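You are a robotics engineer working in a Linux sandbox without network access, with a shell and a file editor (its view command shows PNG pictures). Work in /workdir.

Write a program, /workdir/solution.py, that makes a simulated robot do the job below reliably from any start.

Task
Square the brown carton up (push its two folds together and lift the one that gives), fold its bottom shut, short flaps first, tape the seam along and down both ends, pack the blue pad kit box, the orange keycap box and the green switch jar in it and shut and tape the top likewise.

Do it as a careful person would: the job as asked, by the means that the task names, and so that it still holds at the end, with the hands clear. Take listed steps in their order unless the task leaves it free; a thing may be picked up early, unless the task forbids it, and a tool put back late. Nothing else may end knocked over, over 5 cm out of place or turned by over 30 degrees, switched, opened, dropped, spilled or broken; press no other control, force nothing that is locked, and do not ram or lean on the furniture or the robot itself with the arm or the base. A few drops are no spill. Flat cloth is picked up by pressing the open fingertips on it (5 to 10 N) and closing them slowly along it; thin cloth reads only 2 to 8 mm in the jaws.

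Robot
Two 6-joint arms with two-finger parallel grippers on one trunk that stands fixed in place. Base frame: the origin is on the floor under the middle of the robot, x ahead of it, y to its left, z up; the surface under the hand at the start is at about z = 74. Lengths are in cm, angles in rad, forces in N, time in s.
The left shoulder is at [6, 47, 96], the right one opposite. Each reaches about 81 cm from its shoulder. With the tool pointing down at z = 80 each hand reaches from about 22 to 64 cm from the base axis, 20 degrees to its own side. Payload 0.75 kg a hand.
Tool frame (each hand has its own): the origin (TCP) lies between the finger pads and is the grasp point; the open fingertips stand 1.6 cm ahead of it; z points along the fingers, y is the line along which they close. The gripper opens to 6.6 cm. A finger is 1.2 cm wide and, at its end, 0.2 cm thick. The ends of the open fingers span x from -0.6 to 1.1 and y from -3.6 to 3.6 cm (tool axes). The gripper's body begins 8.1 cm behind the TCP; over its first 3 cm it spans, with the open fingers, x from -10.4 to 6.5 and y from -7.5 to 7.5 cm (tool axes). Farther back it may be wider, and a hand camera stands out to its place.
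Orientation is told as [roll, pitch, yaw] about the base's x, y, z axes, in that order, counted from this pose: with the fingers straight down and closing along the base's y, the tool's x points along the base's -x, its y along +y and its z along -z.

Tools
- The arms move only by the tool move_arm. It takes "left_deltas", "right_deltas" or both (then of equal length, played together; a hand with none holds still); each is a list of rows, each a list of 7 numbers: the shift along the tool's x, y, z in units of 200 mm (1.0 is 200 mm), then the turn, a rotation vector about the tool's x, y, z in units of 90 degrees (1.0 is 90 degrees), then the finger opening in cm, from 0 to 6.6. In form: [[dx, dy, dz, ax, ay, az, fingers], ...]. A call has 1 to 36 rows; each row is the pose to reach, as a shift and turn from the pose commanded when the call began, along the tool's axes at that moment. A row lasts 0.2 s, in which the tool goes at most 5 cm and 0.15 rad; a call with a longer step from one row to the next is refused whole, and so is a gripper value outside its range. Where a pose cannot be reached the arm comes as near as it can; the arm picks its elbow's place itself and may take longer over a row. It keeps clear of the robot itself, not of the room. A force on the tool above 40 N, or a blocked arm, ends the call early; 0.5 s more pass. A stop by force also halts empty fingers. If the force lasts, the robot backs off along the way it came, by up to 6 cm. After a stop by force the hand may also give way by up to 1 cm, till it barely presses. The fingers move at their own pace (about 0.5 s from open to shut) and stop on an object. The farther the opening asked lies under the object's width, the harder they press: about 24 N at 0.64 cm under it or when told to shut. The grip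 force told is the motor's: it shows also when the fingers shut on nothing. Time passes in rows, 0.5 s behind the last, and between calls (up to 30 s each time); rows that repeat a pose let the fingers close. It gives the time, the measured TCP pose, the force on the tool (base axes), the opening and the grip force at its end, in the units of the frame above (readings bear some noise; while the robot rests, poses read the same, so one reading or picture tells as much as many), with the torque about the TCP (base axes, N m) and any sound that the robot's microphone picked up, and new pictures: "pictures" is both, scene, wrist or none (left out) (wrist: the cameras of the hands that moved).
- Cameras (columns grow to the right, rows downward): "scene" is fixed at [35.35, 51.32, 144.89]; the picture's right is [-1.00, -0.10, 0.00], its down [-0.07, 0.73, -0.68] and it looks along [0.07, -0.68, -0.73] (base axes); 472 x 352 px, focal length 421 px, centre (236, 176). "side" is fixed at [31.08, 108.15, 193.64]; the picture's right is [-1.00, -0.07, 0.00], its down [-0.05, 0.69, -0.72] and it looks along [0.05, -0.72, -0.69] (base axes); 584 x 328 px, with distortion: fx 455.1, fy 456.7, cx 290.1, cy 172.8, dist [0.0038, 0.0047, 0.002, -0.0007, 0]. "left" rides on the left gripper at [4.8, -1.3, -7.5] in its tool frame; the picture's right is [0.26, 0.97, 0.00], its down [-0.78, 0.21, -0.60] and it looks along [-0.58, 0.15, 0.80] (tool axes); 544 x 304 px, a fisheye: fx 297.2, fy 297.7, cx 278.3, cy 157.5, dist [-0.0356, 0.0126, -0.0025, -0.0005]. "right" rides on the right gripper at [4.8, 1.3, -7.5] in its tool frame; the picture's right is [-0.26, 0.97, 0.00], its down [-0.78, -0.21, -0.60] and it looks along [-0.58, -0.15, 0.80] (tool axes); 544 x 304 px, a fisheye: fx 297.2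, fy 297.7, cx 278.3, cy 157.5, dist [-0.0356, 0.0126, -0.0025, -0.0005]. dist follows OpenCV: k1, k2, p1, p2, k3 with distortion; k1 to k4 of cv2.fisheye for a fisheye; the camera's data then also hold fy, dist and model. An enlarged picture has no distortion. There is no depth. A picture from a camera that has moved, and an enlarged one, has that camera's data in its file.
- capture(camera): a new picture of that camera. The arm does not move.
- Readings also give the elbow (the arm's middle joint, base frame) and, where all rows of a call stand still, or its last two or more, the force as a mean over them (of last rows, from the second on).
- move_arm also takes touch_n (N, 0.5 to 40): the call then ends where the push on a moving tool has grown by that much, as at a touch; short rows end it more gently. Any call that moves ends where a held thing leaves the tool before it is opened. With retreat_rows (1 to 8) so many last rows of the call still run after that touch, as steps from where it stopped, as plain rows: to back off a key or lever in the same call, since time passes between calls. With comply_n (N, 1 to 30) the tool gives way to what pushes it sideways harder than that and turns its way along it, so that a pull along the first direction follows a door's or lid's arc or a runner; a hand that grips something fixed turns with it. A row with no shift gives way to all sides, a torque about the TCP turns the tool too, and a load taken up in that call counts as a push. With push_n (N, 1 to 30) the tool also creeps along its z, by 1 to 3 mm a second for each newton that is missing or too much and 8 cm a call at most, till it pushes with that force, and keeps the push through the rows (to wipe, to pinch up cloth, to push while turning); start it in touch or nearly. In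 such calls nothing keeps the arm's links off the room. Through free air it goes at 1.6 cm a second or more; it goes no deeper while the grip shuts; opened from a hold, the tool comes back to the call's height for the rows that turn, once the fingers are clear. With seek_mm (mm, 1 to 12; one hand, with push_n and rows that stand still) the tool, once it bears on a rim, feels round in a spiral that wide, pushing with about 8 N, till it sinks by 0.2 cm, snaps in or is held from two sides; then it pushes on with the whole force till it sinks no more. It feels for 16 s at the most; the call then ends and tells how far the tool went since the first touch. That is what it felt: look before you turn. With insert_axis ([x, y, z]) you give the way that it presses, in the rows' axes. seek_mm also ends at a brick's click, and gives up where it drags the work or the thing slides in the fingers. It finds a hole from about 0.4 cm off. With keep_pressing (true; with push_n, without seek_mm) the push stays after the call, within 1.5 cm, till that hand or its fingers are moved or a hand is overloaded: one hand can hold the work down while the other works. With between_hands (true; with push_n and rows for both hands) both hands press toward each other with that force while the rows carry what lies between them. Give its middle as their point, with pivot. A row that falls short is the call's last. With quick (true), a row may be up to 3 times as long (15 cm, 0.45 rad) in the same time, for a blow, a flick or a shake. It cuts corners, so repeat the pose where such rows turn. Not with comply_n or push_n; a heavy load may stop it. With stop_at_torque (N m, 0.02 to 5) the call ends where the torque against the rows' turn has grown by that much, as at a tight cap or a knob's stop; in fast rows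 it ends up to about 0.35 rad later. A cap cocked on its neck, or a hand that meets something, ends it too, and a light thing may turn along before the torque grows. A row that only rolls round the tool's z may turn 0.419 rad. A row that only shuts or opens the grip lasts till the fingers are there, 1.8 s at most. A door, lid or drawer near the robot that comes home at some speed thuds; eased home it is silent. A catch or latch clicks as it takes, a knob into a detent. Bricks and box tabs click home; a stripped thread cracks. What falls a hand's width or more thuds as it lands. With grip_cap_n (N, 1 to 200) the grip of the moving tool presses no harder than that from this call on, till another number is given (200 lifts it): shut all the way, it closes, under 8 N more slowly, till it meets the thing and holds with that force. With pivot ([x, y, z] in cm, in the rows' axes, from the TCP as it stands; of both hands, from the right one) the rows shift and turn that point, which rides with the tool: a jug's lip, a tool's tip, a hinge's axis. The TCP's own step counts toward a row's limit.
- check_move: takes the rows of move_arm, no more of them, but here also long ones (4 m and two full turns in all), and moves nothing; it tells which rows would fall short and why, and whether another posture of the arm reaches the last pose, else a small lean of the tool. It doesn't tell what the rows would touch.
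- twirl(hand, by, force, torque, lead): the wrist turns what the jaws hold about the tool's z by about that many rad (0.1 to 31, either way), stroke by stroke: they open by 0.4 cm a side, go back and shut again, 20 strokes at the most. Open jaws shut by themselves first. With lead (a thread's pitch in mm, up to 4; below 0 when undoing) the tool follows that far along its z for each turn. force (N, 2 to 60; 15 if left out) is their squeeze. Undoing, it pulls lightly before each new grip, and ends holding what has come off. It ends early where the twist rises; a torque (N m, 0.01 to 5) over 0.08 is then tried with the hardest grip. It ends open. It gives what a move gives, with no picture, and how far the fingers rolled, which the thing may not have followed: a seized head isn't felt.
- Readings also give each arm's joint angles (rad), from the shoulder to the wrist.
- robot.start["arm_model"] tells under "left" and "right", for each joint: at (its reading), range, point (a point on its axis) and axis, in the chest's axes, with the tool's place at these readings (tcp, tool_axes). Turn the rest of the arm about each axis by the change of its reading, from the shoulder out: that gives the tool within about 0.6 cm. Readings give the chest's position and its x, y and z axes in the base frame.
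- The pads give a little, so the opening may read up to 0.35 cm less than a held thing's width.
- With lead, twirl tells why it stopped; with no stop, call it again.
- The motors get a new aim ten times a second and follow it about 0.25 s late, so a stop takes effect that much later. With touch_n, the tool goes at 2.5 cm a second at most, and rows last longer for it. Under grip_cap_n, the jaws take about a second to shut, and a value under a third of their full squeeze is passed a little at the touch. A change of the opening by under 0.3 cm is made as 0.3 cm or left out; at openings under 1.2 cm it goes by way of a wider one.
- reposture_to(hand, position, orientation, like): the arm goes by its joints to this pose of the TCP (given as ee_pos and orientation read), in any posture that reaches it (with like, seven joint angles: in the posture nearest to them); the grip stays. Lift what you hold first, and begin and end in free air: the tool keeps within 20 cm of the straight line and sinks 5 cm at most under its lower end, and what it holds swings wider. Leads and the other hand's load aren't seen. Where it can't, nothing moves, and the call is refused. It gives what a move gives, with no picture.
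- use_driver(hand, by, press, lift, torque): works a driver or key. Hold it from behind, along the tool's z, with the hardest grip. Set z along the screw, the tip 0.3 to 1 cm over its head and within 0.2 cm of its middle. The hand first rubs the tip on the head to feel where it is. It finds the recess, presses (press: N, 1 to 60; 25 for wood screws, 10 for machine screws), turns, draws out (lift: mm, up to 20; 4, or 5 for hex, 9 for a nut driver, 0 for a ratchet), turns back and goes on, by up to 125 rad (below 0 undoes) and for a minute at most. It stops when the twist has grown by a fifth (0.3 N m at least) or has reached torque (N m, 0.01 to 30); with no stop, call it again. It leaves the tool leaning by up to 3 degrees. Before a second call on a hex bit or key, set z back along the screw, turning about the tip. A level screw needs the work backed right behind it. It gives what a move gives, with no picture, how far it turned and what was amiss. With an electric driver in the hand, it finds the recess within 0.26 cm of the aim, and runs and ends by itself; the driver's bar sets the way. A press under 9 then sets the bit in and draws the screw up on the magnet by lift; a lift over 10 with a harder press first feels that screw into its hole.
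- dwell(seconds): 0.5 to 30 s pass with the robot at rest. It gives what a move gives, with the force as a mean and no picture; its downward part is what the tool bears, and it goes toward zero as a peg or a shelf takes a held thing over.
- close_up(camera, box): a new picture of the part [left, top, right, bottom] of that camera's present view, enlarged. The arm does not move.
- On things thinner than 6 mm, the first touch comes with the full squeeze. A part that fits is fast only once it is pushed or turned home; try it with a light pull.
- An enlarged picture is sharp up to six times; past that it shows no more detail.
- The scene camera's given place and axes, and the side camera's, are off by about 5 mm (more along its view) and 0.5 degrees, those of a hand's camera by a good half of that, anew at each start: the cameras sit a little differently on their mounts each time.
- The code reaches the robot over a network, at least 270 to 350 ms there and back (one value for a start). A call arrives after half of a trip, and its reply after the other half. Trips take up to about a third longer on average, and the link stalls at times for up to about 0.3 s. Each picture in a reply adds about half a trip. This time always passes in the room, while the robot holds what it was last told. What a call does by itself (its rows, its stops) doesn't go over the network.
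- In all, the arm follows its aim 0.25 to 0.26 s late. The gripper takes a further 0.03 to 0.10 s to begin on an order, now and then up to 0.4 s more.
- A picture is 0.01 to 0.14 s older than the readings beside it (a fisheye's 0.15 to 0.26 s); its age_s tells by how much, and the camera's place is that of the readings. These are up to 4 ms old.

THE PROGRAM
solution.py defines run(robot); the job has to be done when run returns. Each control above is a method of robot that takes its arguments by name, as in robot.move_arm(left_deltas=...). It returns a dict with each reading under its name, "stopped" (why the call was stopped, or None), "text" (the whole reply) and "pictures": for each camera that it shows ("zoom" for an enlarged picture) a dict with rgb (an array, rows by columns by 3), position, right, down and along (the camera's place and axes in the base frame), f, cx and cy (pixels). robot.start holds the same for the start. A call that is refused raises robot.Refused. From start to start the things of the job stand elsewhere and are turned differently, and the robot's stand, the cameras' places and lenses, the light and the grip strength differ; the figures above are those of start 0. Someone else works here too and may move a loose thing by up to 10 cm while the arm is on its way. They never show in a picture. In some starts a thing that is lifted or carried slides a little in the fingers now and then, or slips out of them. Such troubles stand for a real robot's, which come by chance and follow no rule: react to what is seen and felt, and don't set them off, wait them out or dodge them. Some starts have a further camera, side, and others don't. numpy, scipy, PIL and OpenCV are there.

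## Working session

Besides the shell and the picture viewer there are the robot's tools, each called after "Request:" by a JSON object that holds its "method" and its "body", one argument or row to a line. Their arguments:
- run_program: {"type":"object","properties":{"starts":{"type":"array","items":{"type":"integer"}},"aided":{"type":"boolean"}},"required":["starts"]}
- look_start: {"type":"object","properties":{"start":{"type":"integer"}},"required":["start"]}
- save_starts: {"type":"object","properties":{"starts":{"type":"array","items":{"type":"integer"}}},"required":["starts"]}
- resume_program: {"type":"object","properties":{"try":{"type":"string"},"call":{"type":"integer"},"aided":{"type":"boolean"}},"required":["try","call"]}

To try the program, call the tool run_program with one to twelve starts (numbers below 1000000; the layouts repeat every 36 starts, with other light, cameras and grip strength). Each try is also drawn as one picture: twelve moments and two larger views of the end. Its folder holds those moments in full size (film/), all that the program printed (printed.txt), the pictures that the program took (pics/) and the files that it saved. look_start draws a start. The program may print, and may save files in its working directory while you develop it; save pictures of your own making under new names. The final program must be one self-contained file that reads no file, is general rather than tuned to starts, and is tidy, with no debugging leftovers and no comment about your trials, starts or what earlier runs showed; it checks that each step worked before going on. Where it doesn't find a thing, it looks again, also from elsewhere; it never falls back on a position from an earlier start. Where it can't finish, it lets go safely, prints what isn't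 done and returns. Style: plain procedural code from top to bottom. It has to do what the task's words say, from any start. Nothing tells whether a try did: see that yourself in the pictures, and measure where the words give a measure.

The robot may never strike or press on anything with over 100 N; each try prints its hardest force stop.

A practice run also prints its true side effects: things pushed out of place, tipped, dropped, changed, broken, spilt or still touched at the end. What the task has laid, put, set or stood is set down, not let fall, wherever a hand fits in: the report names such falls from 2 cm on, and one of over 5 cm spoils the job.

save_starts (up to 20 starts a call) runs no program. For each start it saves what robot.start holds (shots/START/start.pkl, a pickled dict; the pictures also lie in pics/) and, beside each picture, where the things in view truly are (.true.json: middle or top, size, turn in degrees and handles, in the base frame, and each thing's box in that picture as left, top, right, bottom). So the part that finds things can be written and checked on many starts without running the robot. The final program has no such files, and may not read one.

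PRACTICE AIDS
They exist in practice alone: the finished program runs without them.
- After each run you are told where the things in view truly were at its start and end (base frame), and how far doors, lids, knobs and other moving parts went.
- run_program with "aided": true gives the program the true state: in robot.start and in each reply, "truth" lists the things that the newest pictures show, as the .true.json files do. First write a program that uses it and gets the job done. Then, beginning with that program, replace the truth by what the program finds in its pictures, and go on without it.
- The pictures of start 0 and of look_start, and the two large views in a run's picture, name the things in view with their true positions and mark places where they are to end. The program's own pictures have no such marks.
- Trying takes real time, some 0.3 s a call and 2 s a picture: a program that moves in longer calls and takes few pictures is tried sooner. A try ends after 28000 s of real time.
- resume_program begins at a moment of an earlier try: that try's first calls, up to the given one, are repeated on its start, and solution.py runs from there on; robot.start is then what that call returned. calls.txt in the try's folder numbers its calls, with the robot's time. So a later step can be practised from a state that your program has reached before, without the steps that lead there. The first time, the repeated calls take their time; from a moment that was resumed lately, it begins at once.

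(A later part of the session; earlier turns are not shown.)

```bash
cd /workdir && ls && wc src/*.py && cat src/a_motion.py
```

```text
__pycache__
alld.sh
build.py
calib.py
cstat.py
dev.py
dg.sh
dm.py
dry.py
e1.py
e2.py
e3.py
ed.py
final.py
last.sh
lg.sh
lib.py
mont.py
pics
rect.py
reg.py
runs
scan.py
search.py
search2.py
search3.py
sheet.py
shots
snd.py
solution.py
src
start0
t1.py
t10.py
t11.py
t12.py
t13.py
t14.py
t15.py
t16.py
t17.py
t18.py
t19.py
t2.py
t20.py
t21.py
t22.py
t23.py
t24.py
t25.py
t3.py
t30.py
t31.py
t32.py
t33.py
t34.py
t4.py
t40.py
t41.py
t5.py
t50.py
t51.py
t52.py
t53.py
t54.py
t55.py
t56.py
t57.py
t58.py
t59.py
t6.py
t60.py
t61.py
t62.py
t63.py
t64.py
t65.py
t7.py
t70.py
t8.py
t9.py
t9b.py
topview.py
tp.sh
v
vt.py
   305   1667  11772 src/a_motion.py
   333   2934  19950 src/b_find.py
   154   1157   8236 src/b_truth.py
   246   1861  14068 src/b_vision.py
  1089   7793  53090 src/c_job.py
    44    164   1464 src/d_main.py
    72    570   4000 src/devhead.py
    21    102    763 src/t_probe.py
    25    107    998 src/t_x.py
  2289  16355 114341 total
"""Squares a flat carton up, shuts and tapes its bottom, packs three things in it, and shuts and tapes its top.

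Lengths are in cm and angles in degrees, but for joint angles. A pose is a position and a matrix of tool axes; a way point adds the fingers' opening.
Of the lying carton, c is the middle of the wall that it lies on and u that wall's direction, from the left fold to the right one.
Of the standing carton, c is the middle of its foot, f the direction of its seam, away from the robot, and l the direction to the left.
"""
import cv2
import numpy as np
from scipy.optimize import least_squares
from scipy.spatial import ConvexHull
from scipy.spatial.transform import Rotation as Rot

TABLE = 74.0
OPEN = 6.6
HANDS = ('left', 'right')
SIDE = {'left': 1, 'right': -1}
UP = np.array([0.0, 0.0, 1.0])
DOWN_AXES = np.diag([-1.0, 1.0, -1.0])
LAG = np.array([0.0045, 0.007, 0.008, 0.003, 0.002, 0.002])
LOW = np.array([-3.05, -1.815, 0.035, -3.05, 0.0, -3.05])
HIGH = np.array([3.05, 1.22, 3.1, 3.05, 2.2, 3.05])
REACH = 58.5
HAND_HULL = np.array([(x, y, z) for x in (-6, -11.3) for y in (-2.2, 2.2) for z in (-9.5, -13.8)]
                     + [(x, y, z) for x in (-2, 2) for y in (-7.5, 7.5) for z in (-8.1, -11.3)]
                     + [(6.3, y, z) for y in (-2, 2) for z in (-7.3, -9.4)] + [(0, 0, 1.6)])
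LENGTH, WIDTH, WALL, FLAP, BOARD, LID = 22.0, 15.0, 10.1, 7.7, 0.35, 1.0
ITEMS = {'blue pad kit box': (13.0, 5.4, 3.8), 'orange keycap box': (12.0, 4.8, 2.6), 'green switch jar': (5.0, 5.0, 4.5)}
GUN_GRIP, GUN_ROLL, GUN_ROLLER = np.array([(-5.3, -1.75, 0), (3.55, 0.9, 0), (14.1, -5.0, 0)])
S = {}


class Failed(Exception):
    """A step that could not be done."""


def need(ok, what):
    if not ok:
        raise Failed(what)


# ---------------------------------------------------------------- geometry

def vec(*a):
    return np.array(a, float)


def unit(v):
    v = np.asarray(v, float)
    return v / np.linalg.norm(v)


def at(p, z):
    return vec(p[0], p[1], z)


def sin(deg):
    return np.sin(np.radians(deg))


def cos(deg):
    return np.cos(np.radians(deg))


def tan(deg):
    return np.tan(np.radians(deg))


def way(deg):
    return vec(cos(deg), sin(deg), 0)


def heading(v):
    return np.degrees(np.arctan2(v[1], v[0]))


def wrap(deg, period=360):
    return (deg + period / 2) % period - period / 2


def turn(axis, deg):
    return Rot.from_rotvec(unit(axis) * np.radians(deg)).as_matrix()


def axes(z, x):
    z = unit(z)
    y = unit(np.cross(z, x))
    return np.column_stack([np.cross(y, z), y, z])


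def tip(p, r, g=None, y=0.0):
    """The way point that puts the fingers' end, y across from their middle, at p."""
    return p - r @ vec(0.4, y, 1.6), r, g


def blend(a, b, t):
    return a[0] + t * (b[0] - a[0]), a[1] @ Rot.from_rotvec(t * Rot.from_matrix(a[1].T @ b[1]).as_rotvec()).as_matrix()


def gap(a, b):
    return np.linalg.norm(a[0] - b[0]), Rot.from_matrix(a[1].T @ b[1]).magnitude()


# ---------------------------------------------------------------- arms

def shoulder(hand):
    return vec(6, 47 * SIDE[hand], 96)


def forward(hand, q):
    """The tool's pose at these angles of waist, shoulder, elbow, forearm, wrist and tool."""
    base = Rot.from_euler('Z', -SIDE[hand] * q[0])
    fore = base * Rot.from_euler('Y', q[1] + q[2] - np.pi / 2)
    m = (fore * Rot.from_euler('XYX', [-SIDE[hand] * q[3], q[4], -SIDE[hand] * q[5]])).as_matrix()
    upper = (base * Rot.from_euler('Y', q[1] + 0.196)).apply(vec(0, 0, 30.58))
    return shoulder(hand) + upper + fore.apply(vec(30, 0, 0)) + 20 * m[:, 0], np.column_stack([-m[:, 2], m[:, 1], m[:, 0]])


def stretch(hand, p, r):
    return np.linalg.norm(p - 20 * r[:, 2] - shoulder(hand))


def joints(hand, p, r):
    w = p - 20 * r[:, 2] - shoulder(hand)
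    az = np.arctan2(w[1], w[0])
    a, b = 30.58, 30.0
    d = min(np.linalg.norm(w), a + b - 1e-3)
    lean = np.pi / 2 - np.arcsin(unit(w)[2]) - np.arccos((a * a + d * d - b * b) / (2 * a * d))
    bend = np.pi - np.arccos((a * a + b * b - d * d) / (2 * a * b))
    fore = Rot.from_euler('ZY', [az, lean + bend - np.pi / 2]).as_matrix()
    q = Rot.from_matrix(fore.T @ np.column_stack([r[:, 2], r[:, 1], -r[:, 0]])).as_euler('XYX')
    return vec(-SIDE[hand] * az, lean - 0.196, bend + 0.196, -SIDE[hand] * q[0], q[1], -SIDE[hand] * q[2])


def reachable(hand, p, r, margin=0.1):
    q, hull = joints(hand, p, r), p + HAND_HULL @ r.T
    off_platform = np.all((hull[:, 0] > 21) | (hull[:, 2] > 85))
    return bool(stretch(hand, p, r) <= REACH and off_platform and np.all((q > LOW + margin) & (q < HIGH - margin)))


def within_reach(hand, p, r):
    """The pose, leant toward the arm's shoulder as far as it has to be."""
    axis = np.cross(UP, shoulder(hand) - p)
    return next((p, turn(axis, lean) @ r) for lean in range(0, 41, 2) if stretch(hand, p, turn(axis, lean) @ r) < REACH or lean == 40)


def pose(hand):
    return reading(S['reply'], hand)


def reading(reply, hand):
    return vec(*reply[hand + '_ee_pos']), Rot.from_euler('xyz', reply[hand + '_orientation']).as_matrix() @ DOWN_AXES


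def opening(hand):
    return S['reply'][hand + '_opening']


def lead(hand, p, r):
    """The command that brings the soft arm to this pose: each joint is led by the lag of its friction."""
    q = joints(hand, p, r)
    S['sense'][hand] = np.clip(S['sense'][hand] + (q - joints(hand, *S['aim'][hand])) / 0.003, -1, 1)
    S['aim'][hand] = (p, r)
    a, b = forward(hand, q), forward(hand, q + LAG * S['sense'][hand] + S['bias'][hand])
    S['cmd'][hand] = (p + b[0] - a[0], b[1] @ a[1].T @ r)
    return S['cmd'][hand]


def move(left=None, right=None, step=3.0, spin=0.11, **options):
    """Plays way points (position, axes, opening; None keeps a value) in step; tells why it stopped, if it did."""
    paths = {h: p if isinstance(p, list) else [p] for h, p in zip(HANDS, (left, right)) if p is not None}
    rows = {h: [] for h in paths}
    last = {h: (*S['aim'][h], S['grip'][h]) for h in paths}
    for i in range(max(map(len, paths.values()))):
        goal = {}
        for h, path in paths.items():
            point = (*path[min(i, len(path) - 1)], None)
            goal[h] = tuple(last[h][k] if point[k] is None else point[k] for k in range(3))
        gaps = np.max([gap(last[h], goal[h]) for h in paths], axis=0)
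        n = int(max(1, np.ceil(gaps[0] / step - 1e-6), np.ceil(gaps[1] / spin - 1e-6)))
        for h in paths:
            rows[h] += [(*blend(last[h], goal[h], k / n), goal[h][2]) for k in range(1, n + 1)]
        last = goal
    for i in range(0, max(map(len, rows.values())), 36):
        deltas = {h + '_deltas': [] for h in paths}
        for h in paths:
            p0, r0 = S['cmd'][h]
            for p, r, S['grip'][h] in rows[h][i:i + 36]:
                before, goal = S['cmd'][h], lead(h, p, r)
                p, r = S['cmd'][h] = blend(before, goal, 1 / max(1, *(gap(before, goal) / vec(4.8, 0.146))))
                row = np.r_[r0.T @ (p - p0) / 20, Rot.from_matrix(r0.T @ r).as_rotvec() / (np.pi / 2), S['grip'][h]]
                deltas[h + '_deltas'].append(row.tolist())
        reply = S['reply'] = S['robot'].move_arm(**deltas, **options)
        S['rips'] += reply['text'].count(' rip')
        if reply['stopped'] or 'out of reach' in reply['text']:
            for h in paths:
                S['aim'][h], S['sense'][h] = pose(h), np.zeros(6)
                lead(h, *pose(h))
            return reply['stopped'] or 'out of reach'
    return None


def shifted(hand, by, g=None):
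    p, r = S['aim'][hand]
    return p + by, r, g


def fingers(g, hands, **options):
    move(**{h: [(None, None, g)] * 2 for h in hands}, **options)


def wait(seconds):
    while seconds > 0:
        S['reply'] = S['robot'].dwell(seconds=float(np.clip(seconds, 0.5, 30)))
        seconds -= 30


def swing(hand, p, r, g=None):
    """A path through free air on which the joints turn evenly."""
    a, b = joints(hand, *S['aim'][hand]), joints(hand, p, r)
    return [(*forward(hand, a + t * (b - a)), g) for t in np.linspace(0, 1, 7)[1:]]


def travel(**goals):
    """Goes through free air, and goes on where only the arm's reach has held it back."""
    for _ in range(3):
        stopped = move(**{h: swing(h, *goal) for h, goal in goals.items()}, step=3.8)
        if stopped != 'out of reach' or all(gap(pose(h), goal)[0] < 2 for h, goal in goals.items()):
            break
    return stopped


def reposture(hand, p, r):
    """Goes by the joints; afterwards the commanded pose is known exactly."""
    S['aim'][hand], S['sense'][hand] = (p, r), np.zeros(6)
    p, r = lead(hand, p, r)
    try:
        S['reply'] = S['robot'].reposture_to(hand=hand, position=p.tolist(), like=np.insert(joints(hand, p, r), 2, 0).tolist(),
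                                             orientation=Rot.from_matrix(r @ DOWN_AXES).as_euler('xyz').tolist())
    except S['robot'].Refused:
        S['aim'][hand] = pose(hand)
        lead(hand, *pose(hand))


def settle(hands=HANDS):
    """In free air: trims each arm's sag until it rests where it is aimed."""
    for _ in range(3):
        off = [h for h in hands if gap(pose(h), S['aim'][h])[0] > 0.15]
        if not off:
            return
        for h in off:
            miss = np.clip(joints(h, *S['aim'][h]) - joints(h, *pose(h)), -0.015, 0.015) * vec(1, 1, 1, 0, 1, 0)
            back = miss * S['sense'][h] < 0
            S['bias'][h] = np.clip(S['bias'][h] + np.where(back, 0.5, 0.9) * miss, -0.04, 0.04)
            S['sense'][h] = np.where(back & (abs(miss) > 0.002), np.sign(miss), S['sense'][h])
        move(**{h: (None, None) for h in off})


def held_up(hand):
    """How far the hand is kept above its aim."""
    return pose(hand)[0][2] - S['aim'][hand][0][2]


def bear_down(hands, press, most=3.5):
    """Lowers the hands in small steps until they no longer follow and are kept up by press; tells whether they are."""
    lag = dict.fromkeys(hands, 0.5)
    for _ in range(int(most / 0.25)):
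        before = {h: pose(h)[0][2] for h in hands if held_up(h) - lag[h] < press}
        if not before or move(**{h: shifted(h, -0.25 * UP) for h in before}):
            return True
        lag.update({h: held_up(h) for h in before if before[h] - pose(h)[0][2] > 0.13})
    return False


def go_clear(**goals):
    """Lifts the hands above everything on the table and takes them, open, to these poses."""
    low = {h: within_reach(h, at(S['aim'][h][0], 104), S['aim'][h][1]) for h in goals if S['aim'][h][0][2] < 103}
    if low:
        move(**low)
    travel(**{h: (*goal, OPEN) for h, goal in goals.items()})
    for h in goals:
        reposture(h, *goals[h])


def rest(*hands):
    go_clear(**{h: (vec(27, 30 * SIDE[h] - 3, 108), axes(-UP, way(150 * SIDE[h]))) for h in hands})


def look_pose(hand, eye, target):
    """The pose that has the hand's camera at eye, with the target between its open fingers."""
    place, lens = S['mount'][hand]
    r = axes(target - eye, -UP) @ axes(lens[:, 2] - 0.14 * lens[:, 1], vec(1, 0, 0)).T
    return eye - r @ place, r


def begin(robot):
    S.update(robot=robot, reply=robot.start, cmd={}, aim={}, grip={}, sense={}, mount={}, white={}, items={}, flaws=[], rips=0)
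    S['bias'] = dict.fromkeys(HANDS, vec(0, -0.002, -0.006, 0, 0, 0))
    S['error'] = dict.fromkeys(HANDS + ('scene',), np.zeros(6))
    S['doubt'] = dict.fromkeys(HANDS, vec(2.5, 2.5, 2.5, 0.4, 0.4, 0.4)) | {'scene': np.full(6, 0.3)}
    for h in HANDS:
        (p, r), picture = pose(h), robot.start['pictures'][h]
        S['mount'][h] = (r.T @ (picture['position'] - p), r.T @ np.column_stack([picture[k] for k in ('right', 'down', 'along')]))
    for h in HANDS:
        S['grip'][h] = float(np.clip(opening(h), 0, OPEN))
        reposture(h, pose(h)[0], DOWN_AXES)
```

```bash
cd /workdir && sed -n 1,520p src/c_job.py
```

```text
# ---------------------------------------------------------------- looking round

PACK_PITCH = 16
PACK_LEANS = [(PACK_PITCH, 0)]
ANY_LEANS = [(pitch, tilt) for tilt in (0, 8, -8, 14, -14) for pitch in (0, 10, -10, 20, -20, 30, -30, 40, -40)]
GUN_STOP = 36.0
FLIP_ROLL = {'left': 10, 'right': 35}
UPRIGHT, SPREAD, CREASED, SHUT = np.array([(0, 0, 0, 0), (0, 0, -30, -30), (90, 90, 50, 50), (90, 90, 90, 90)])


def work_place(end):
    """Where the carton stands while that end is shut: its middle, its seam's direction and the height of its top."""
    x = max(35, min(S['edge'] + 7.5, 36), S['edge'] + 5.5)
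    if end == 'bottom':
        return vec(x, -6 + 0.5 * (x - 35), TABLE), way(-14 - 1.7 * (x - 35)), TABLE + FLAP + WALL + BOARD
    return vec(x, -2.5, TABLE), way(-14 - 0.8 * (x - 35)), TABLE + WALL + 2 * BOARD + 0.1


def look_at(c, height):
    """Both hands' cameras look down at a place from either side."""
    eyes = {h: vec(np.clip(c[0] - 20, 14, 24), SIDE[h] * max(SIDE[h] * c[1] + 19, 8), TABLE + 39.5 + 0.8 * height) for h in HANDS}
    go_clear(**{h: look_pose(h, eyes[h], at(c, TABLE + height)) for h in HANDS})
    return look('left', 'right', 'scene')


def find_tube(c, u=None):
    """The lying carton: its front wall's middle, its direction and the angle at its left fold; and the views of it."""
    for shift, widest in zip(vec((0, -5, 0), (5, -9, 0), (-3, 2, 0)), (40, 88, 88)):
        views = look_at(c + shift, 3)
        yaws, search = (np.arange(-widest, widest + 1, 8) - 90, 22) if u is None else (heading(u) + np.arange(-16, 17, 8), 8)
        x, share, errors = see_tube(views, c, yaws, search)
        told_tube(x, share)  #dev
        if share > 0.5:
            learn(views, errors)
            break
        u = None
    need(share > 0.3, 'the lying carton is not found')
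    return at(x, TABLE), way(x[2]), x[3], views


def find_standing(c, f, top, *states):
    """The standing carton, its flaps being about as in one of these states: its place, direction and flap angles; and the views of it."""
    for shift, search, spins in ((0, 6, [0]), (3, 12, [0]), (-3, 16, [0, 45, 90, -45])):
        views = look_at(c + shift * f, top - TABLE - 5)
        fits = [see_standing(views, c, turn(UP, spin) @ f, flaps, 0 if top > TABLE + WALL + FLAP else 90, search) for flaps in states for spin in spins]
        x, share, errors = best_fit(views, standing, BROWN, fits)
        told_standing(x, share)  #dev
        if share > 0.45:
            learn(views, errors)
            S['carton'] = x
            return at(x, TABLE), way(x[2]), x[4:8], list(map(corrected, views, errors))
    raise Failed('the carton does not stand as it should')


def find_item(name, views=()):
    """Looks for a thing in these views, then where it last lay, then all over the table."""
    seen = next(filter(None, (spot_item(view, name) for view in views)), None)
    last = [S['items'][name][0]] if name in S['items'] else []
    for p in last + [vec(x, y, TABLE) for x, y in ((38, 18), (54, 16), (42, 34), (54, 0), (32, 6))]:
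        if not seen:
            go_clear(left=look_pose('left', vec(np.clip(p[0] - 16, 18, 36), max(p[1], 10) + 8, TABLE + 36), p))
            seen = spot_item(*look('left'), name)
    need(seen, f'the {name} is not found')
    told_item(name, seen)  #dev
    S['items'][name] = seen


def find_gun(views=()):
    """Looks for the tape gun in these views, then where it last lay, then all over the table's right side, turning to whatever is red."""
    seen = next(filter(None, map(spot_gun, views)), None)
    last = [S['lies'][0]] if 'lies' in S else []
    for p in last + [vec(x, y, TABLE) for x, y in ((44, -52), (28, -52), (28, -36), (44, -34), (58, -44), (50, -66), (30, -22))]:
        for _ in range(0 if seen else 3):
            go_clear(right=look_pose('right', vec(np.clip(p[0] - 16, 20, 38), p[1] + 3, TABLE + 36), p))
            view, = look('right')
            seen, before = spot_gun(view) or seen, p
            p = seen[0] if seen else np.mean(red_patches(view) or [p], 0)
            if np.linalg.norm(p - before) < 4:
                break
    need(seen, 'the tape gun is not found')
    told_gun(seen)  #dev
    S['lies'] = seen
    return seen


def survey():
    """Finds the carton, the things to pack, the tape gun and the free part of the table."""
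    c, u, _, views = find_tube(vec(41, -9, TABLE))
    views = views[:2]
    for eyes in ({'left': ((21, 27, 120), (42, 10)), 'right': ((24, -40, 118), (46, -46))},
                 {'left': ((24, 36, 120), (44, 28)), 'right': ((22, -18, 118), (33, -18))}):
        go_clear(**{h: look_pose(h, vec(*eye), at(target, TABLE)) for h, (eye, target) in eyes.items()})
        views += look(*HANDS)
    for name in ITEMS:
        find_item(name, views[2::2])
    S['home'] = find_gun(views[3:4])[:2]
    bare = bare_table(views)
    S['edge'] = table_edge(bare)
    log('edge', S['edge'], EDGES[int(os.getcwd().split('start')[-1]) % 36])  #dev
    S['free'] = bare | (clearance([item_outline(*item) for item in S['items'].values()] + [outline(c, u, -11, 26, -13, 13)]) < 3.5)
    S['free'][:int(2 * S['edge'])] = 0
    return c, u


# ---------------------------------------------------------------- the three things to pack

def hover(tcp, r, height):
    """Above a grasp, and so far back that the hand's camera keeps the thing in view."""
    return tcp + height / r[2, 2] * r[:, 2] + 0.35 * (height - 3.4) * unit(at(r[:, 0], 0)), r


def off_carton(tcp, r):
    """Whether the hand, coming down to this pose, passes the spread flaps of the carton that is being packed."""
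    place, f, _ = work_place('top')
    hull = tcp + HAND_HULL @ r.T - place
    return np.all((hull @ np.cross(UP, f) > 14) | (abs(hull @ f) > 14.5))


def item_grasps(p, along, size, leans):
    """The poses of the left hand that take the thing across its width, the most natural first."""
    length, width, height = size
    natural = heading(shoulder('left') - p)
    ways = [heading(along), heading(along) + 180] if length > width else natural + np.arange(0, 360, 30)
    for pitch, tilt in leans:
        for az in sorted(ways, key=lambda a: abs(wrap(a - natural))):
            r = turn(way(az), tilt) @ axes(-UP - tan(pitch) * way(az), way(az))
            depth, ahead = (2.3, 1.3) if length > width else (1.8, 0.2)
            tcp = tip(at(p, TABLE + max(height - depth, 0.7)) - ahead * pitch / PACK_PITCH * way(az), r)[0]
            if reachable('left', tcp, r) and reachable('left', tcp + 8 * UP, r):
                yield tcp, r


def packable(p, along, size):
    return any(off_carton(*grasp) for grasp in item_grasps(p, along, size, PACK_LEANS))


def holding(name):
    return -0.7 < opening('left') - S['items'][name][2][1] < 0.4


def take_item(name, leans):
    """Looks again and again on the way down, grips the thing and lifts it; gives the grasp, or None if it has to be tried anew."""
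    p, along, size = S['items'][name]
    grasps = sorted(item_grasps(p, along, size, leans), key=lambda grasp: 'carton' in S and not off_carton(*grasp))
    if not grasps:
        return None
    tcp, r = grasps[0]
    go_clear(left=within_reach('left', at(hover(tcp, r, 8)[0], 99), r))
    for height, slack in ((8, 3), (3.4, 1.3)):
        move(left=within_reach('left', *hover(tcp, r, height)))
        settle(['left'])
        seen = see_item(*look('left'), name, [p], [heading(along)], [size], 3)
        told_item(name, seen)  #dev
        if not seen or np.linalg.norm(seen[0] - p) > slack:
            move(left=within_reach('left', *hover(tcp, r, 10)))
            return None
        m = turn(UP, wrap(heading(seen[1]) - heading(along), 180) * (size[0] > size[1]))
        tcp, r, p, along = seen[0] + m @ (tcp - p), m @ r, seen[0], m @ along
        S['items'][name] = (p, along, size)
    if not move(left=[hover(tcp, r, 3.2), (tcp, r)], step=1.2) and held_up('left') < 1:
        fingers(0, ['left'], grip_cap_n=12)
        move(left=(tcp + 1.5 * UP, r), step=1)
    st('took ' + name[:4], ['left'])  #dev
    if holding(name):
        return tcp, r
    move(left=(tcp + 0.3 * UP, r) if opening('left') < 6 else (None, None))
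    fingers(OPEN, ['left'], grip_cap_n=200)
    return None


def outline(c, u, a0, a1, b0, b1):
    n = np.cross(UP, u)
    return np.array([(c + a * u + b * n)[:2] for a, b in ((a0, b0), (a1, b0), (a1, b1), (a0, b1))])


def item_outline(p, along, size, more=0.0):
    a, b = size[0] / 2, size[1] / 2 + more
    return outline(p, along, -a, a, -b, b)


def clearance(shapes, free=1):
    """A map, two cells to the cm, of the distance from these outlines (below zero inside them) and from what is not free."""
    free = np.ones((200, 300), np.uint8) * free
    for shape in shapes:
        cv2.fillConvexPoly(free, cv2.convexHull(np.round((shape + (0, 75))[:, ::-1] * 2).astype(np.int32)), 0)
    return (cv2.distanceTransform(free, cv2.DIST_L2, 5) - cv2.distanceTransform(1 - free, cv2.DIST_L2, 5)) / 2


def least(field, shape):
    t = np.linspace(0, 1, 8)[:, None, None]
    cells = np.round((shape * t + np.roll(shape, 1, 0) * (1 - t) + (0, 75)).reshape(-1, 2) * 2).astype(int)
    return field[np.clip(cells[:, 0], 0, 199), np.clip(cells[:, 1], 0, 299)].min()


def work_room(c, u, goal):
    """The outlines that the carton and the hands will sweep."""
    right = way(-90)
    zones = [np.vstack([outline(c, u, -11.5, 26.5, -13, 13), outline(goal, right, -11.5, 26.5, -13, 13)]),
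             outline(goal, right, -17, 26, -13.5, 13.5), outline(goal, right, -26.5, 0, -6.5, 0.5)]
    for place, f, _ in map(work_place, ('bottom', 'top')):
        zones += [outline(place, f, -15, 19, -10, 10), outline(place, f, -3.5, 3.5, 0, 23)]
    return zones + [outline(place, f, -17, 17, 0, 17.5)]


def better_spots(name, zones, carton):
    """Free spots, the best first, for a thing that lies in these zones or cannot be packed from where it is; none if it may stay."""
    needed, (p, along, size) = clearance(zones), S['items'][name]
    now = least(needed, item_outline(p, along, size)) if packable(p, along, size) else -99
    taken = clearance([item_outline(*item, 0.5) for other, item in S['items'].items() if other != name] + [carton], S['free'])
    spots = []
    for q in [vec(x, y, TABLE) for x in range(24, 60) for y in range(8, 44) if now < -0.5]:
        for direction in map(way, (0, 45, 90, 135) if size[0] > size[1] else [0]):
            room = least(taken, item_outline(q, direction, size, 1.0))
            free = least(needed, item_outline(q, direction, size)) if room > 1 else now
            if free > now + 1:
                far = max(np.linalg.norm((q - shoulder('left'))[:2]) - 53, 0)
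                spots.append((min(free, 2) + 0.5 * min(room, 2.5) - 0.3 * far - 0.02 * np.linalg.norm(q - p), q, direction))
    return [spot[1:] for spot in sorted(spots, key=lambda spot: -spot[0])]


def placings(item, grasp, spots):
    """The poses within reach that set the held thing down on one of these spots, so that it can be packed from there."""
    (p, along, size), (tcp, r) = item, grasp
    for spot, direction in spots:
        if packable(spot, direction, size):
            turns = [turn(UP, heading(direction) - heading(along) + k) for k in range(0, 360, 180 if size[0] > size[1] else 30)]
            for end, m in sorted(((spot + m @ (tcp - p), m @ r) for m in turns), key=lambda e: abs(joints('left', *e)[5])):
                if reachable('left', end, m) and reachable('left', end + 6 * UP, m) and ('carton' not in S or off_carton(end, m)):
                    yield end, m


def set_aside(name, spots):
    """Carries a thing to one of these spots, or back if the way is blocked, and looks where it lies."""
    if not any(packable(*spot, S['items'][name][2]) for spot in spots):
        return log('no spot', name[:4], S['items'][name][0]) if spots else None  #dev
        #final return
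    grasp = take_item(name, ANY_LEANS)
    if grasp:
        (p, along, size), (tcp, r) = S['items'][name], grasp
        goals = next(placings(S['items'][name], grasp, spots), grasp), grasp
        log('aside', name[:4], p[:2], goals[0][0][:2])  #dev
        move(left=(tcp + 6 * UP, r), step=2)
        for end, m in goals:
            if holding(name) and not (travel(left=(end + 6 * UP, m)) or move(left=(end + 2.5 * UP, m), step=2)):
                break
        if holding(name):
            settle(['left'])
            move(left=(end - 0.2 * UP, m), step=1)
        end, m = pose('left')
        S['items'][name] = (at(end + m @ r.T @ (p - tcp), TABLE), way(heading(m @ r.T @ along)), size)
        fingers(OPEN, ['left'], grip_cap_n=200)
        move(left=within_reach('left', end + 10 * UP, m))
    find_item(name)


def clear_room(zones, carton):
    for name in list(ITEMS) * 4:
        set_aside(name, better_spots(name, zones, carton))


def put_in(name, grasp, c, f):
    """Lowers the thing across the carton onto its floor, the hand leaning so that it clears the walls; a little aside if it is held up."""
    l, (tcp, r) = np.cross(UP, f), grasp
    width = S['items'][name][2][1]
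    end = {'blue pad kit box': -1, 'orange keycap box': 1}.get(name, 0)
    inside = r.T @ (S['items'][name][0] - tcp)
    m = turn(l, -17 * end) @ axes(-UP - tan(PACK_PITCH) * l, l)
    foot = at(c, TABLE + 2 * BOARD) + (end * (4 + width / 2) * f + width / 2 * sin(17) * UP if end else 0.3 * f - 2 * l - BOARD * UP)

    def carry(height, inward=3.0):
        return within_reach('left', foot + height * UP - end * inward * f - m @ inside, m)

    move(left=[(tcp + 8 * UP, r), within_reach('left', at(tcp, 98), r)])
    if holding(name):
        travel(left=carry(20))
    if holding(name):
        move(left=carry(16), step=1.5)
        settle(['left'])
        for by in (0, 1, -2, 2.8, -1.8):
            foot = foot + by * (0.8 * l if end else 1.2 * f)
            blocked = any(move(left=carry(*s), step=1.2) or held_up('left') > 1.7 for s in ((12,), (7,), (3,), (1.2,), (1.2, 0)))
            st('in', ['left']); DEV.get('zoom') and (told_in(c, f), zoom('in', c + 9 * UP, 16), shot('in', 'left'))  #dev
            if not blocked or not holding(name):
                break
        move(left=pose('left') if blocked else carry(-0.2, 0), step=0.6)
        st('down', ['left']); DEV.get('zoom') and told_in(c, f)  #dev
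        fingers(min(OPEN, width + 1.2), ['left'], grip_cap_n=200)
        DEV.get('zoom') and (told_in(c, f), zoom('open', c + 9 * UP, 16))  #dev
        move(left=[shifted('left', 3 * UP - 1.2 * end * f), carry(10, 2), carry(19, 2)], step=2)
    fingers(OPEN, ['left'], grip_cap_n=200)


def pack(c, f, top):
    """Packs the things one by one, each until it shows inside the carton; gives the carton's place and flap angles."""
    c, f, flaps, views = find_standing(c, f, top, SPREAD)
    for name in ITEMS:
        for _ in range(6):
            find_item(name)
            set_aside(name, better_spots(name, [outline(c, f, -17, 17, -17, 16)], outline(c, f, -12, 12, -12, 12)))
            grasp = take_item(name, PACK_LEANS)
            if grasp:
                put_in(name, grasp, c, f)
                c, f, flaps, views = find_standing(c, f, top, SPREAD)
                told_packed(c, f)  #dev
                if shows_inside(views, c, f, name):
                    del S['items'][name]
                    break
        need(name not in S['items'], f'the {name} is not packed')
        mark('packed')  #dev
    return c, f, flaps


# ---------------------------------------------------------------- squaring the carton

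def squaring_place(gun, nose):
    """Where the flat carton has to lie so that the right hand, leaning at its fold, keeps off the tape gun."""
    roll, handle = (gun + turn(UP, heading(nose)) @ p for p in (GUN_ROLL, vec(-10, -0.75, 0)))
    x = max(np.clip(roll[0] - 5.5, 37, 39), S['edge'] + 9)
    return vec(x, max(-9, roll[1] + (38 if roll[0] > 40 else 46), min(handle[1] + 42, -2)), TABLE)


def finger_on(hand, p, spot):
    """The pose that has the shut fingers' end at p, leaning as far as it takes to reach spot."""
    out = at(spot - shoulder(hand), 0)
    lean = np.clip(3 * (np.linalg.norm(out) - 50) + 0.75 * (spot[2] - TABLE), 0, 24)
    return tip(p, axes(tan(lean) * unit(out) - UP, SIDE[hand] * np.cross(out, UP)), 0)


def drag(c, u, goal, yaw, spots, top, above, press):
    """Presses the fingertips on these spots of the carton and slides it to goal, turning it by yaw."""
    def spot(hand, t, z):
        return at(c + t * (goal - c) + turn(UP, heading(u) + t * yaw) @ spots[hand], z)

    def touch(hand, t, z):
        return finger_on(hand, spot(hand, t, z), max((spot(hand, k, top) for k in (0, 1)), key=lambda p: np.linalg.norm(p - shoulder(hand))))

    over = {h: touch(h, 0, top + above) for h in spots}
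    travel(**{h: (*within_reach(h, p + vec(0, 6 * SIDE[h], 2), r), 0) for h, (p, r, _) in over.items()})
    move(**{h: within_reach(h, p, r) for h, (p, r, _) in over.items()})
    settle(spots)
    move(**{h: touch(h, 0, top + 1.6) for h in spots}, step=0.8)
    bear_down(spots, press)
    st('press', spots)  #dev
    z = {h: (S['aim'][h][0] + S['aim'][h][1] @ vec(0.4, 0, 1.6))[2] for h in spots}
    move(**{h: [touch(h, t, z[h]) for t in (0.25, 0.5, 0.75, 1)] for h in spots}, step=1)
    st('dragged', spots)  #dev
    move(**{h: shifted(h, np.clip(at(S['aim'][h][0] - pose(h)[0], 0), -1, 1)) for h in spots}, step=0.5)
    move(**{h: [(*pose(h), 0), within_reach(h, pose(h)[0] + 8 * UP, pose(h)[1])] for h in spots})


def drag_flat(c, u, goal, angle):
    """Slides the flat carton until it lies square before the robot at goal; or, out of the left hand's reach, half way there."""
    spots, yaw = {'left': vec(-7, -8, 0), 'right': vec(20, -5, 0)}, wrap(-90 - heading(u))
    spot = c + turn(UP, heading(u)) @ spots['left']
    if not reachable('left', *finger_on('left', spot, spot)[:2], 0.03):
        spots, yaw, goal = {'right': vec(7.5, 0, 0) - 3 * turn(UP, -heading(u)) @ unit(c - goal)}, 0, c + 8 * unit(goal - c)
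    drag(c, u, goal, yaw, spots, TABLE + 2 * BOARD, 6.3 + WIDTH * sin(angle), 0.35)
    return goal, turn(UP, yaw) @ u


def fold_stop(c, u, push, height, lean=32, g=0.0):
    """The left hand's pose with its fingertips at the left fold."""
    n = np.cross(UP, u)
    r = axes(tan(lean) * u - UP, -n)
    return tip(c - 3 * n + (push - LENGTH / 2) * u + (height + g * sin(lean)) * UP, r, g, np.sign(r[2, 1]) * g / 2)


def right_fold(c, u, angle, push, press):
    return c - 3 * np.cross(UP, u) + (LENGTH / 2 + (WIDTH - press) * cos(angle) - push) * u + (BOARD + (WIDTH - press) * sin(angle)) * UP


def pop_open(c, u, fork, prop):
    """Pushes the two folds together and lifts the right one. Each hand's lower finger is a foot that sets how high the other meets the fold."""
    r = axes(-tan(29) * u - UP, -np.cross(UP, u))
    lift = dict.fromkeys(HANDS, 0.0)

    def stop(push, height, lean=32):
        return fold_stop(c, u, push, height + lift['left'], lean, prop)

    def forked(p):
        return tip(p + lift['right'] * UP, r, fork, np.sign(r[2, 1]) * (fork / 2 + 0.2))

    def edge(out, height):
        return forked(right_fold(c, u, 0, -out, 0) + (height + fork / 2 + 0.2 - BOARD) * UP)

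    def lever(*steps):
        """Gives the distance that is left between the hands."""
        move(left=[stop(min(p, 1.5), -0.2, np.clip(a - 10, 32, 43)) for a, p in steps], right=[forked(right_fold(c, u, a, p, a / 200)) for a, p in steps], step=0.7)
        return gap(pose('left'), pose('right'))[0]

    travel(left=stop(-2, 7), right=edge(2, 7))
    settle()
    move(left=stop(-2, 1.6), right=edge(2, 1.6), step=0.8)
    bear_down(HANDS, 0.42)
    table = {h: pose(h)[0][2] for h in HANDS}
    lift.update(left=table['left'] - stop(0, 0)[0][2], right=table['right'] - edge(0, 0)[0][2])
    log('lift', np.round(list(lift.values()), 2).tolist(), fork, prop)  #dev
    low = dict.fromkeys(HANDS, 0.15)
    move(left=stop(-2, 0.8), right=edge(2, 0.8))
    for out in (1.9, 1.6, 1.2, 0.8, 0.3, -0.3):
        move(left=stop(-out, low['left']), right=edge(out, low['right']), step=0.5)
        for h in HANDS:
            hover = pose(h)[0][2] - table[h]
            low[h] += 0.15 if hover < 0.03 and out > 0.5 else min(0.14 - hover, 0)
    log('hover', [round(pose(h)[0][2] - table[h], 2) for h in HANDS], 'span', round(gap(pose('left'), pose('right'))[0], 2))  #dev
    move(left=[stop(p, low['left'] - 0.1) for p in (0.7, 1.1, 1.4, 1.7)], step=0.3,
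         right=[edge(-0.9, low['right']), edge(-1.3, 1.7), edge(-1.9, 1.7), edge(-2.5, 1.7)])
    given = lever((14, 2.2)) - lever((22, 1.7), (35, 1.0))
    log('given', round(given, 2)); st('35'); note('35')  #dev
    if given > 0.6:
        lever((50, 0.5), (65, 0.3), (80, 0.3), (90, 0.2), (75, 0), (60, 0), (45, -0.3), (32, -1))
    else:
        lever((22, 1.2), (8, 1.0), (3, 0))
    move(left=shifted('left', -2 * u + 2 * UP), right=shifted('right', 3 * u + UP), step=0.8)


def bend_square(c, u, angle):
    """With the left fold stopped, the right hand goes astride the raised fold and bends the walls so far past square that they stay square."""
    r = axes(-tan(35) * u - UP, -np.cross(UP, u))

    def astride(deg, push=0.0, press=0.0):
        g, back = np.interp(deg, (55, 90), (3.2, 4.5)), 3.35 - 2.2 * max(tan(deg - 90), 0)
        return tip(right_fold(c, u, deg, push, press) - back * u + BOARD * UP, r, g, np.sign(r[2, 1]) * g / 2)

    def clear(deg, push, rise=0.6):
        p, _, g = astride(deg, push)
        return p + rise * UP, r, g

    travel(left=fold_stop(c, u, -2, 7), right=clear(angle, -4, 5))
    settle()
    move(left=fold_stop(c, u, -2, 1.6), right=clear(angle, -4, 1), step=0.8)
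    bear_down(['left'], 0.42)
    lift = pose('left')[0][2] - fold_stop(c, u, 0, 0)[0][2]
    steps = np.linspace(angle, 90, 7)
    move(left=fold_stop(c, u, -0.4, lift + 0.1), right=clear(angle, -0.6, 0.8), step=0.7)
    stopped = move(left=[fold_stop(c, u, 0.3, lift - 0.15, np.clip(a - 10, 32, 43)) for a in steps], right=[clear(a, 0.3) for a in steps], step=0.7)
    st('90', ['right']); note('90')  #dev
    if stopped or not bear_down(['right'], 0.5, 2.5):
        move(right=[clear(a, -1) for a in (80, 65, 50, 35)], step=1)
        move(left=shifted('left', -2 * u + 2 * UP), right=shifted('right', 4 * u + UP), step=1)
        return
    press = astride(90)[0][2] - S['aim']['right'][0][2]
    log('press', round(press, 2))  #dev
    move(right=astride(95, 0, press), step=0.7)
    move(left=[fold_stop(c, u, -6, 3, 43), fold_stop(c, u, -16, 18, 43)])
    for a in range(100, 137, 6):
        move(right=astride(a, 0, press - 0.4 * (a > 115)), step=0.8)
    st('136', ['right']); note('136')  #dev
    wait(4)
    for a in range(130, 89, -8):
        move(right=astride(a, 0, press - 0.8), step=0.6)
    for by in (u + 1.5 * UP, 2 * u + 3.5 * UP):
        move(right=shifted('right', by), step=0.8)


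def square(c, u, goal):
    """Makes a square tube of the flat carton; gives its place, direction and angle."""
    feet = [(1.3, 0), (1.55, 0), (1.05, 0), (1.3, 0.35), (1.8, 0), (0.8, 0.35), (1.3, 0)]
    for _ in range(20):
        c, u, angle, _ = find_tube(c, u)
        mark('tube')  #dev
        if 80 < angle < 104:
            return c, u, angle
        astray = max(np.linalg.norm(c - goal), abs(heading(u) + 90) / 2.5)
        if astray > (1.6 if angle < 9 else 5.5) and angle < 50:
            c, u = drag_flat(c, u, goal, angle)
        elif angle >= 9:
            bend_square(c, u, angle)
        elif feet:
            pop_open(c, u, *feet.pop(0))
    raise Failed('the carton is not squared up')


def stand_up(c, u, angle):
    """Goes astride the lying tube's upper wall until the palm pushes it along, takes it and stands it bottom up on the work place."""
    w = np.cross(UP, u)
    r = axes(w, u)
    middle = c + 7.5 * cos(angle) * u + (BOARD + 7.5 * sin(angle)) * UP
    edge = c + 15 * cos(angle) * u + (BOARD * 1.5 + 15 * sin(angle)) * UP - (WALL / 2 + FLAP) * w
    travel(right=(*within_reach('right', at(c, 101) - 5 * w + 12 * u, axes(-UP, u - w)), OPEN))

    def enter(depth, rise=0.0):
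        poses = [(edge + depth * w + (rise - (depth - 3) / 2 * tan(dip)) * UP, turn(-u, dip) @ r) for dip in range(0, 27, 2)]
        return next((p for p in poses if reachable('right', *p)), poses[-1])

    if move(right=[enter(-3.5, 6)] + [enter(d, 0.6) for d in (-3.5, -1, 2, 3.5, 5, 7, 9, 10.6)], step=1.5):
        return move(right=[enter(-3.5, 0.6), enter(-3.5, 8)], step=1.5)
    fingers(0, ['right'])
    st('pinch', ['right'])  #dev
    place, f, _ = work_place('bottom')
    via, yaw = vec(37, -11, TABLE), wrap(heading(-f) - heading(u))

    def carry(p, height, pitch, spin=0.0):
        m = turn(UP, spin) @ turn(-u, pitch)
        return at(p, TABLE + height) + m @ (edge + 8.6 * w - middle), m @ r

    path = [carry(middle + 2 * w + t * (via - middle - 2 * w), h, a) for t, h, a in ((0, 9.9, 0), (0.4, 14.4, 15), (0.8, 17, 35), (1, 17.8, 55), (1, 17.4, 75), (1, 15.7, 90))]
    path += [carry(via, 15.4, 90, t * yaw) for t in (0.33, 0.66, 1)] + [carry(place, 15.4, 90, yaw)]
    for _ in range(3):
        if move(right=path, step=2) and opening('right') > 0.1:
            path = [shifted('right', vec(2, 0, 1))] + path[np.argmin([gap(p, pose('right'))[1] for p in path]):]
        else:
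            break
    move(right=carry(place, WALL / 2 + FLAP - 0.3, 90, yaw), step=0.7)
    fingers(3, ['right'])
    move(right=shifted('right', 13 * UP))


def shift_carton(c, f, top, goal, g):
    """Takes the open carton by its right long flap and wall and sets it down where it should stand."""
    def grip(p, f, rise):
        return at(p, top + FLAP - BOARD - 7.5 + rise) - (WIDTH + BOARD) / 2 * np.cross(UP, f), axes(-UP, -f)

    travel(right=(*within_reach('right', *grip(c, f, 12)), OPEN))
    settle(['right'])
    move(right=[within_reach('right', *grip(c, f, 8)), grip(c, f, 0)], step=1.5)
    fingers(0, ['right'])
    move(right=[grip(c, f, 1.2), grip(goal, g, 1.2), grip(goal, g, -0.2)], step=1)
```

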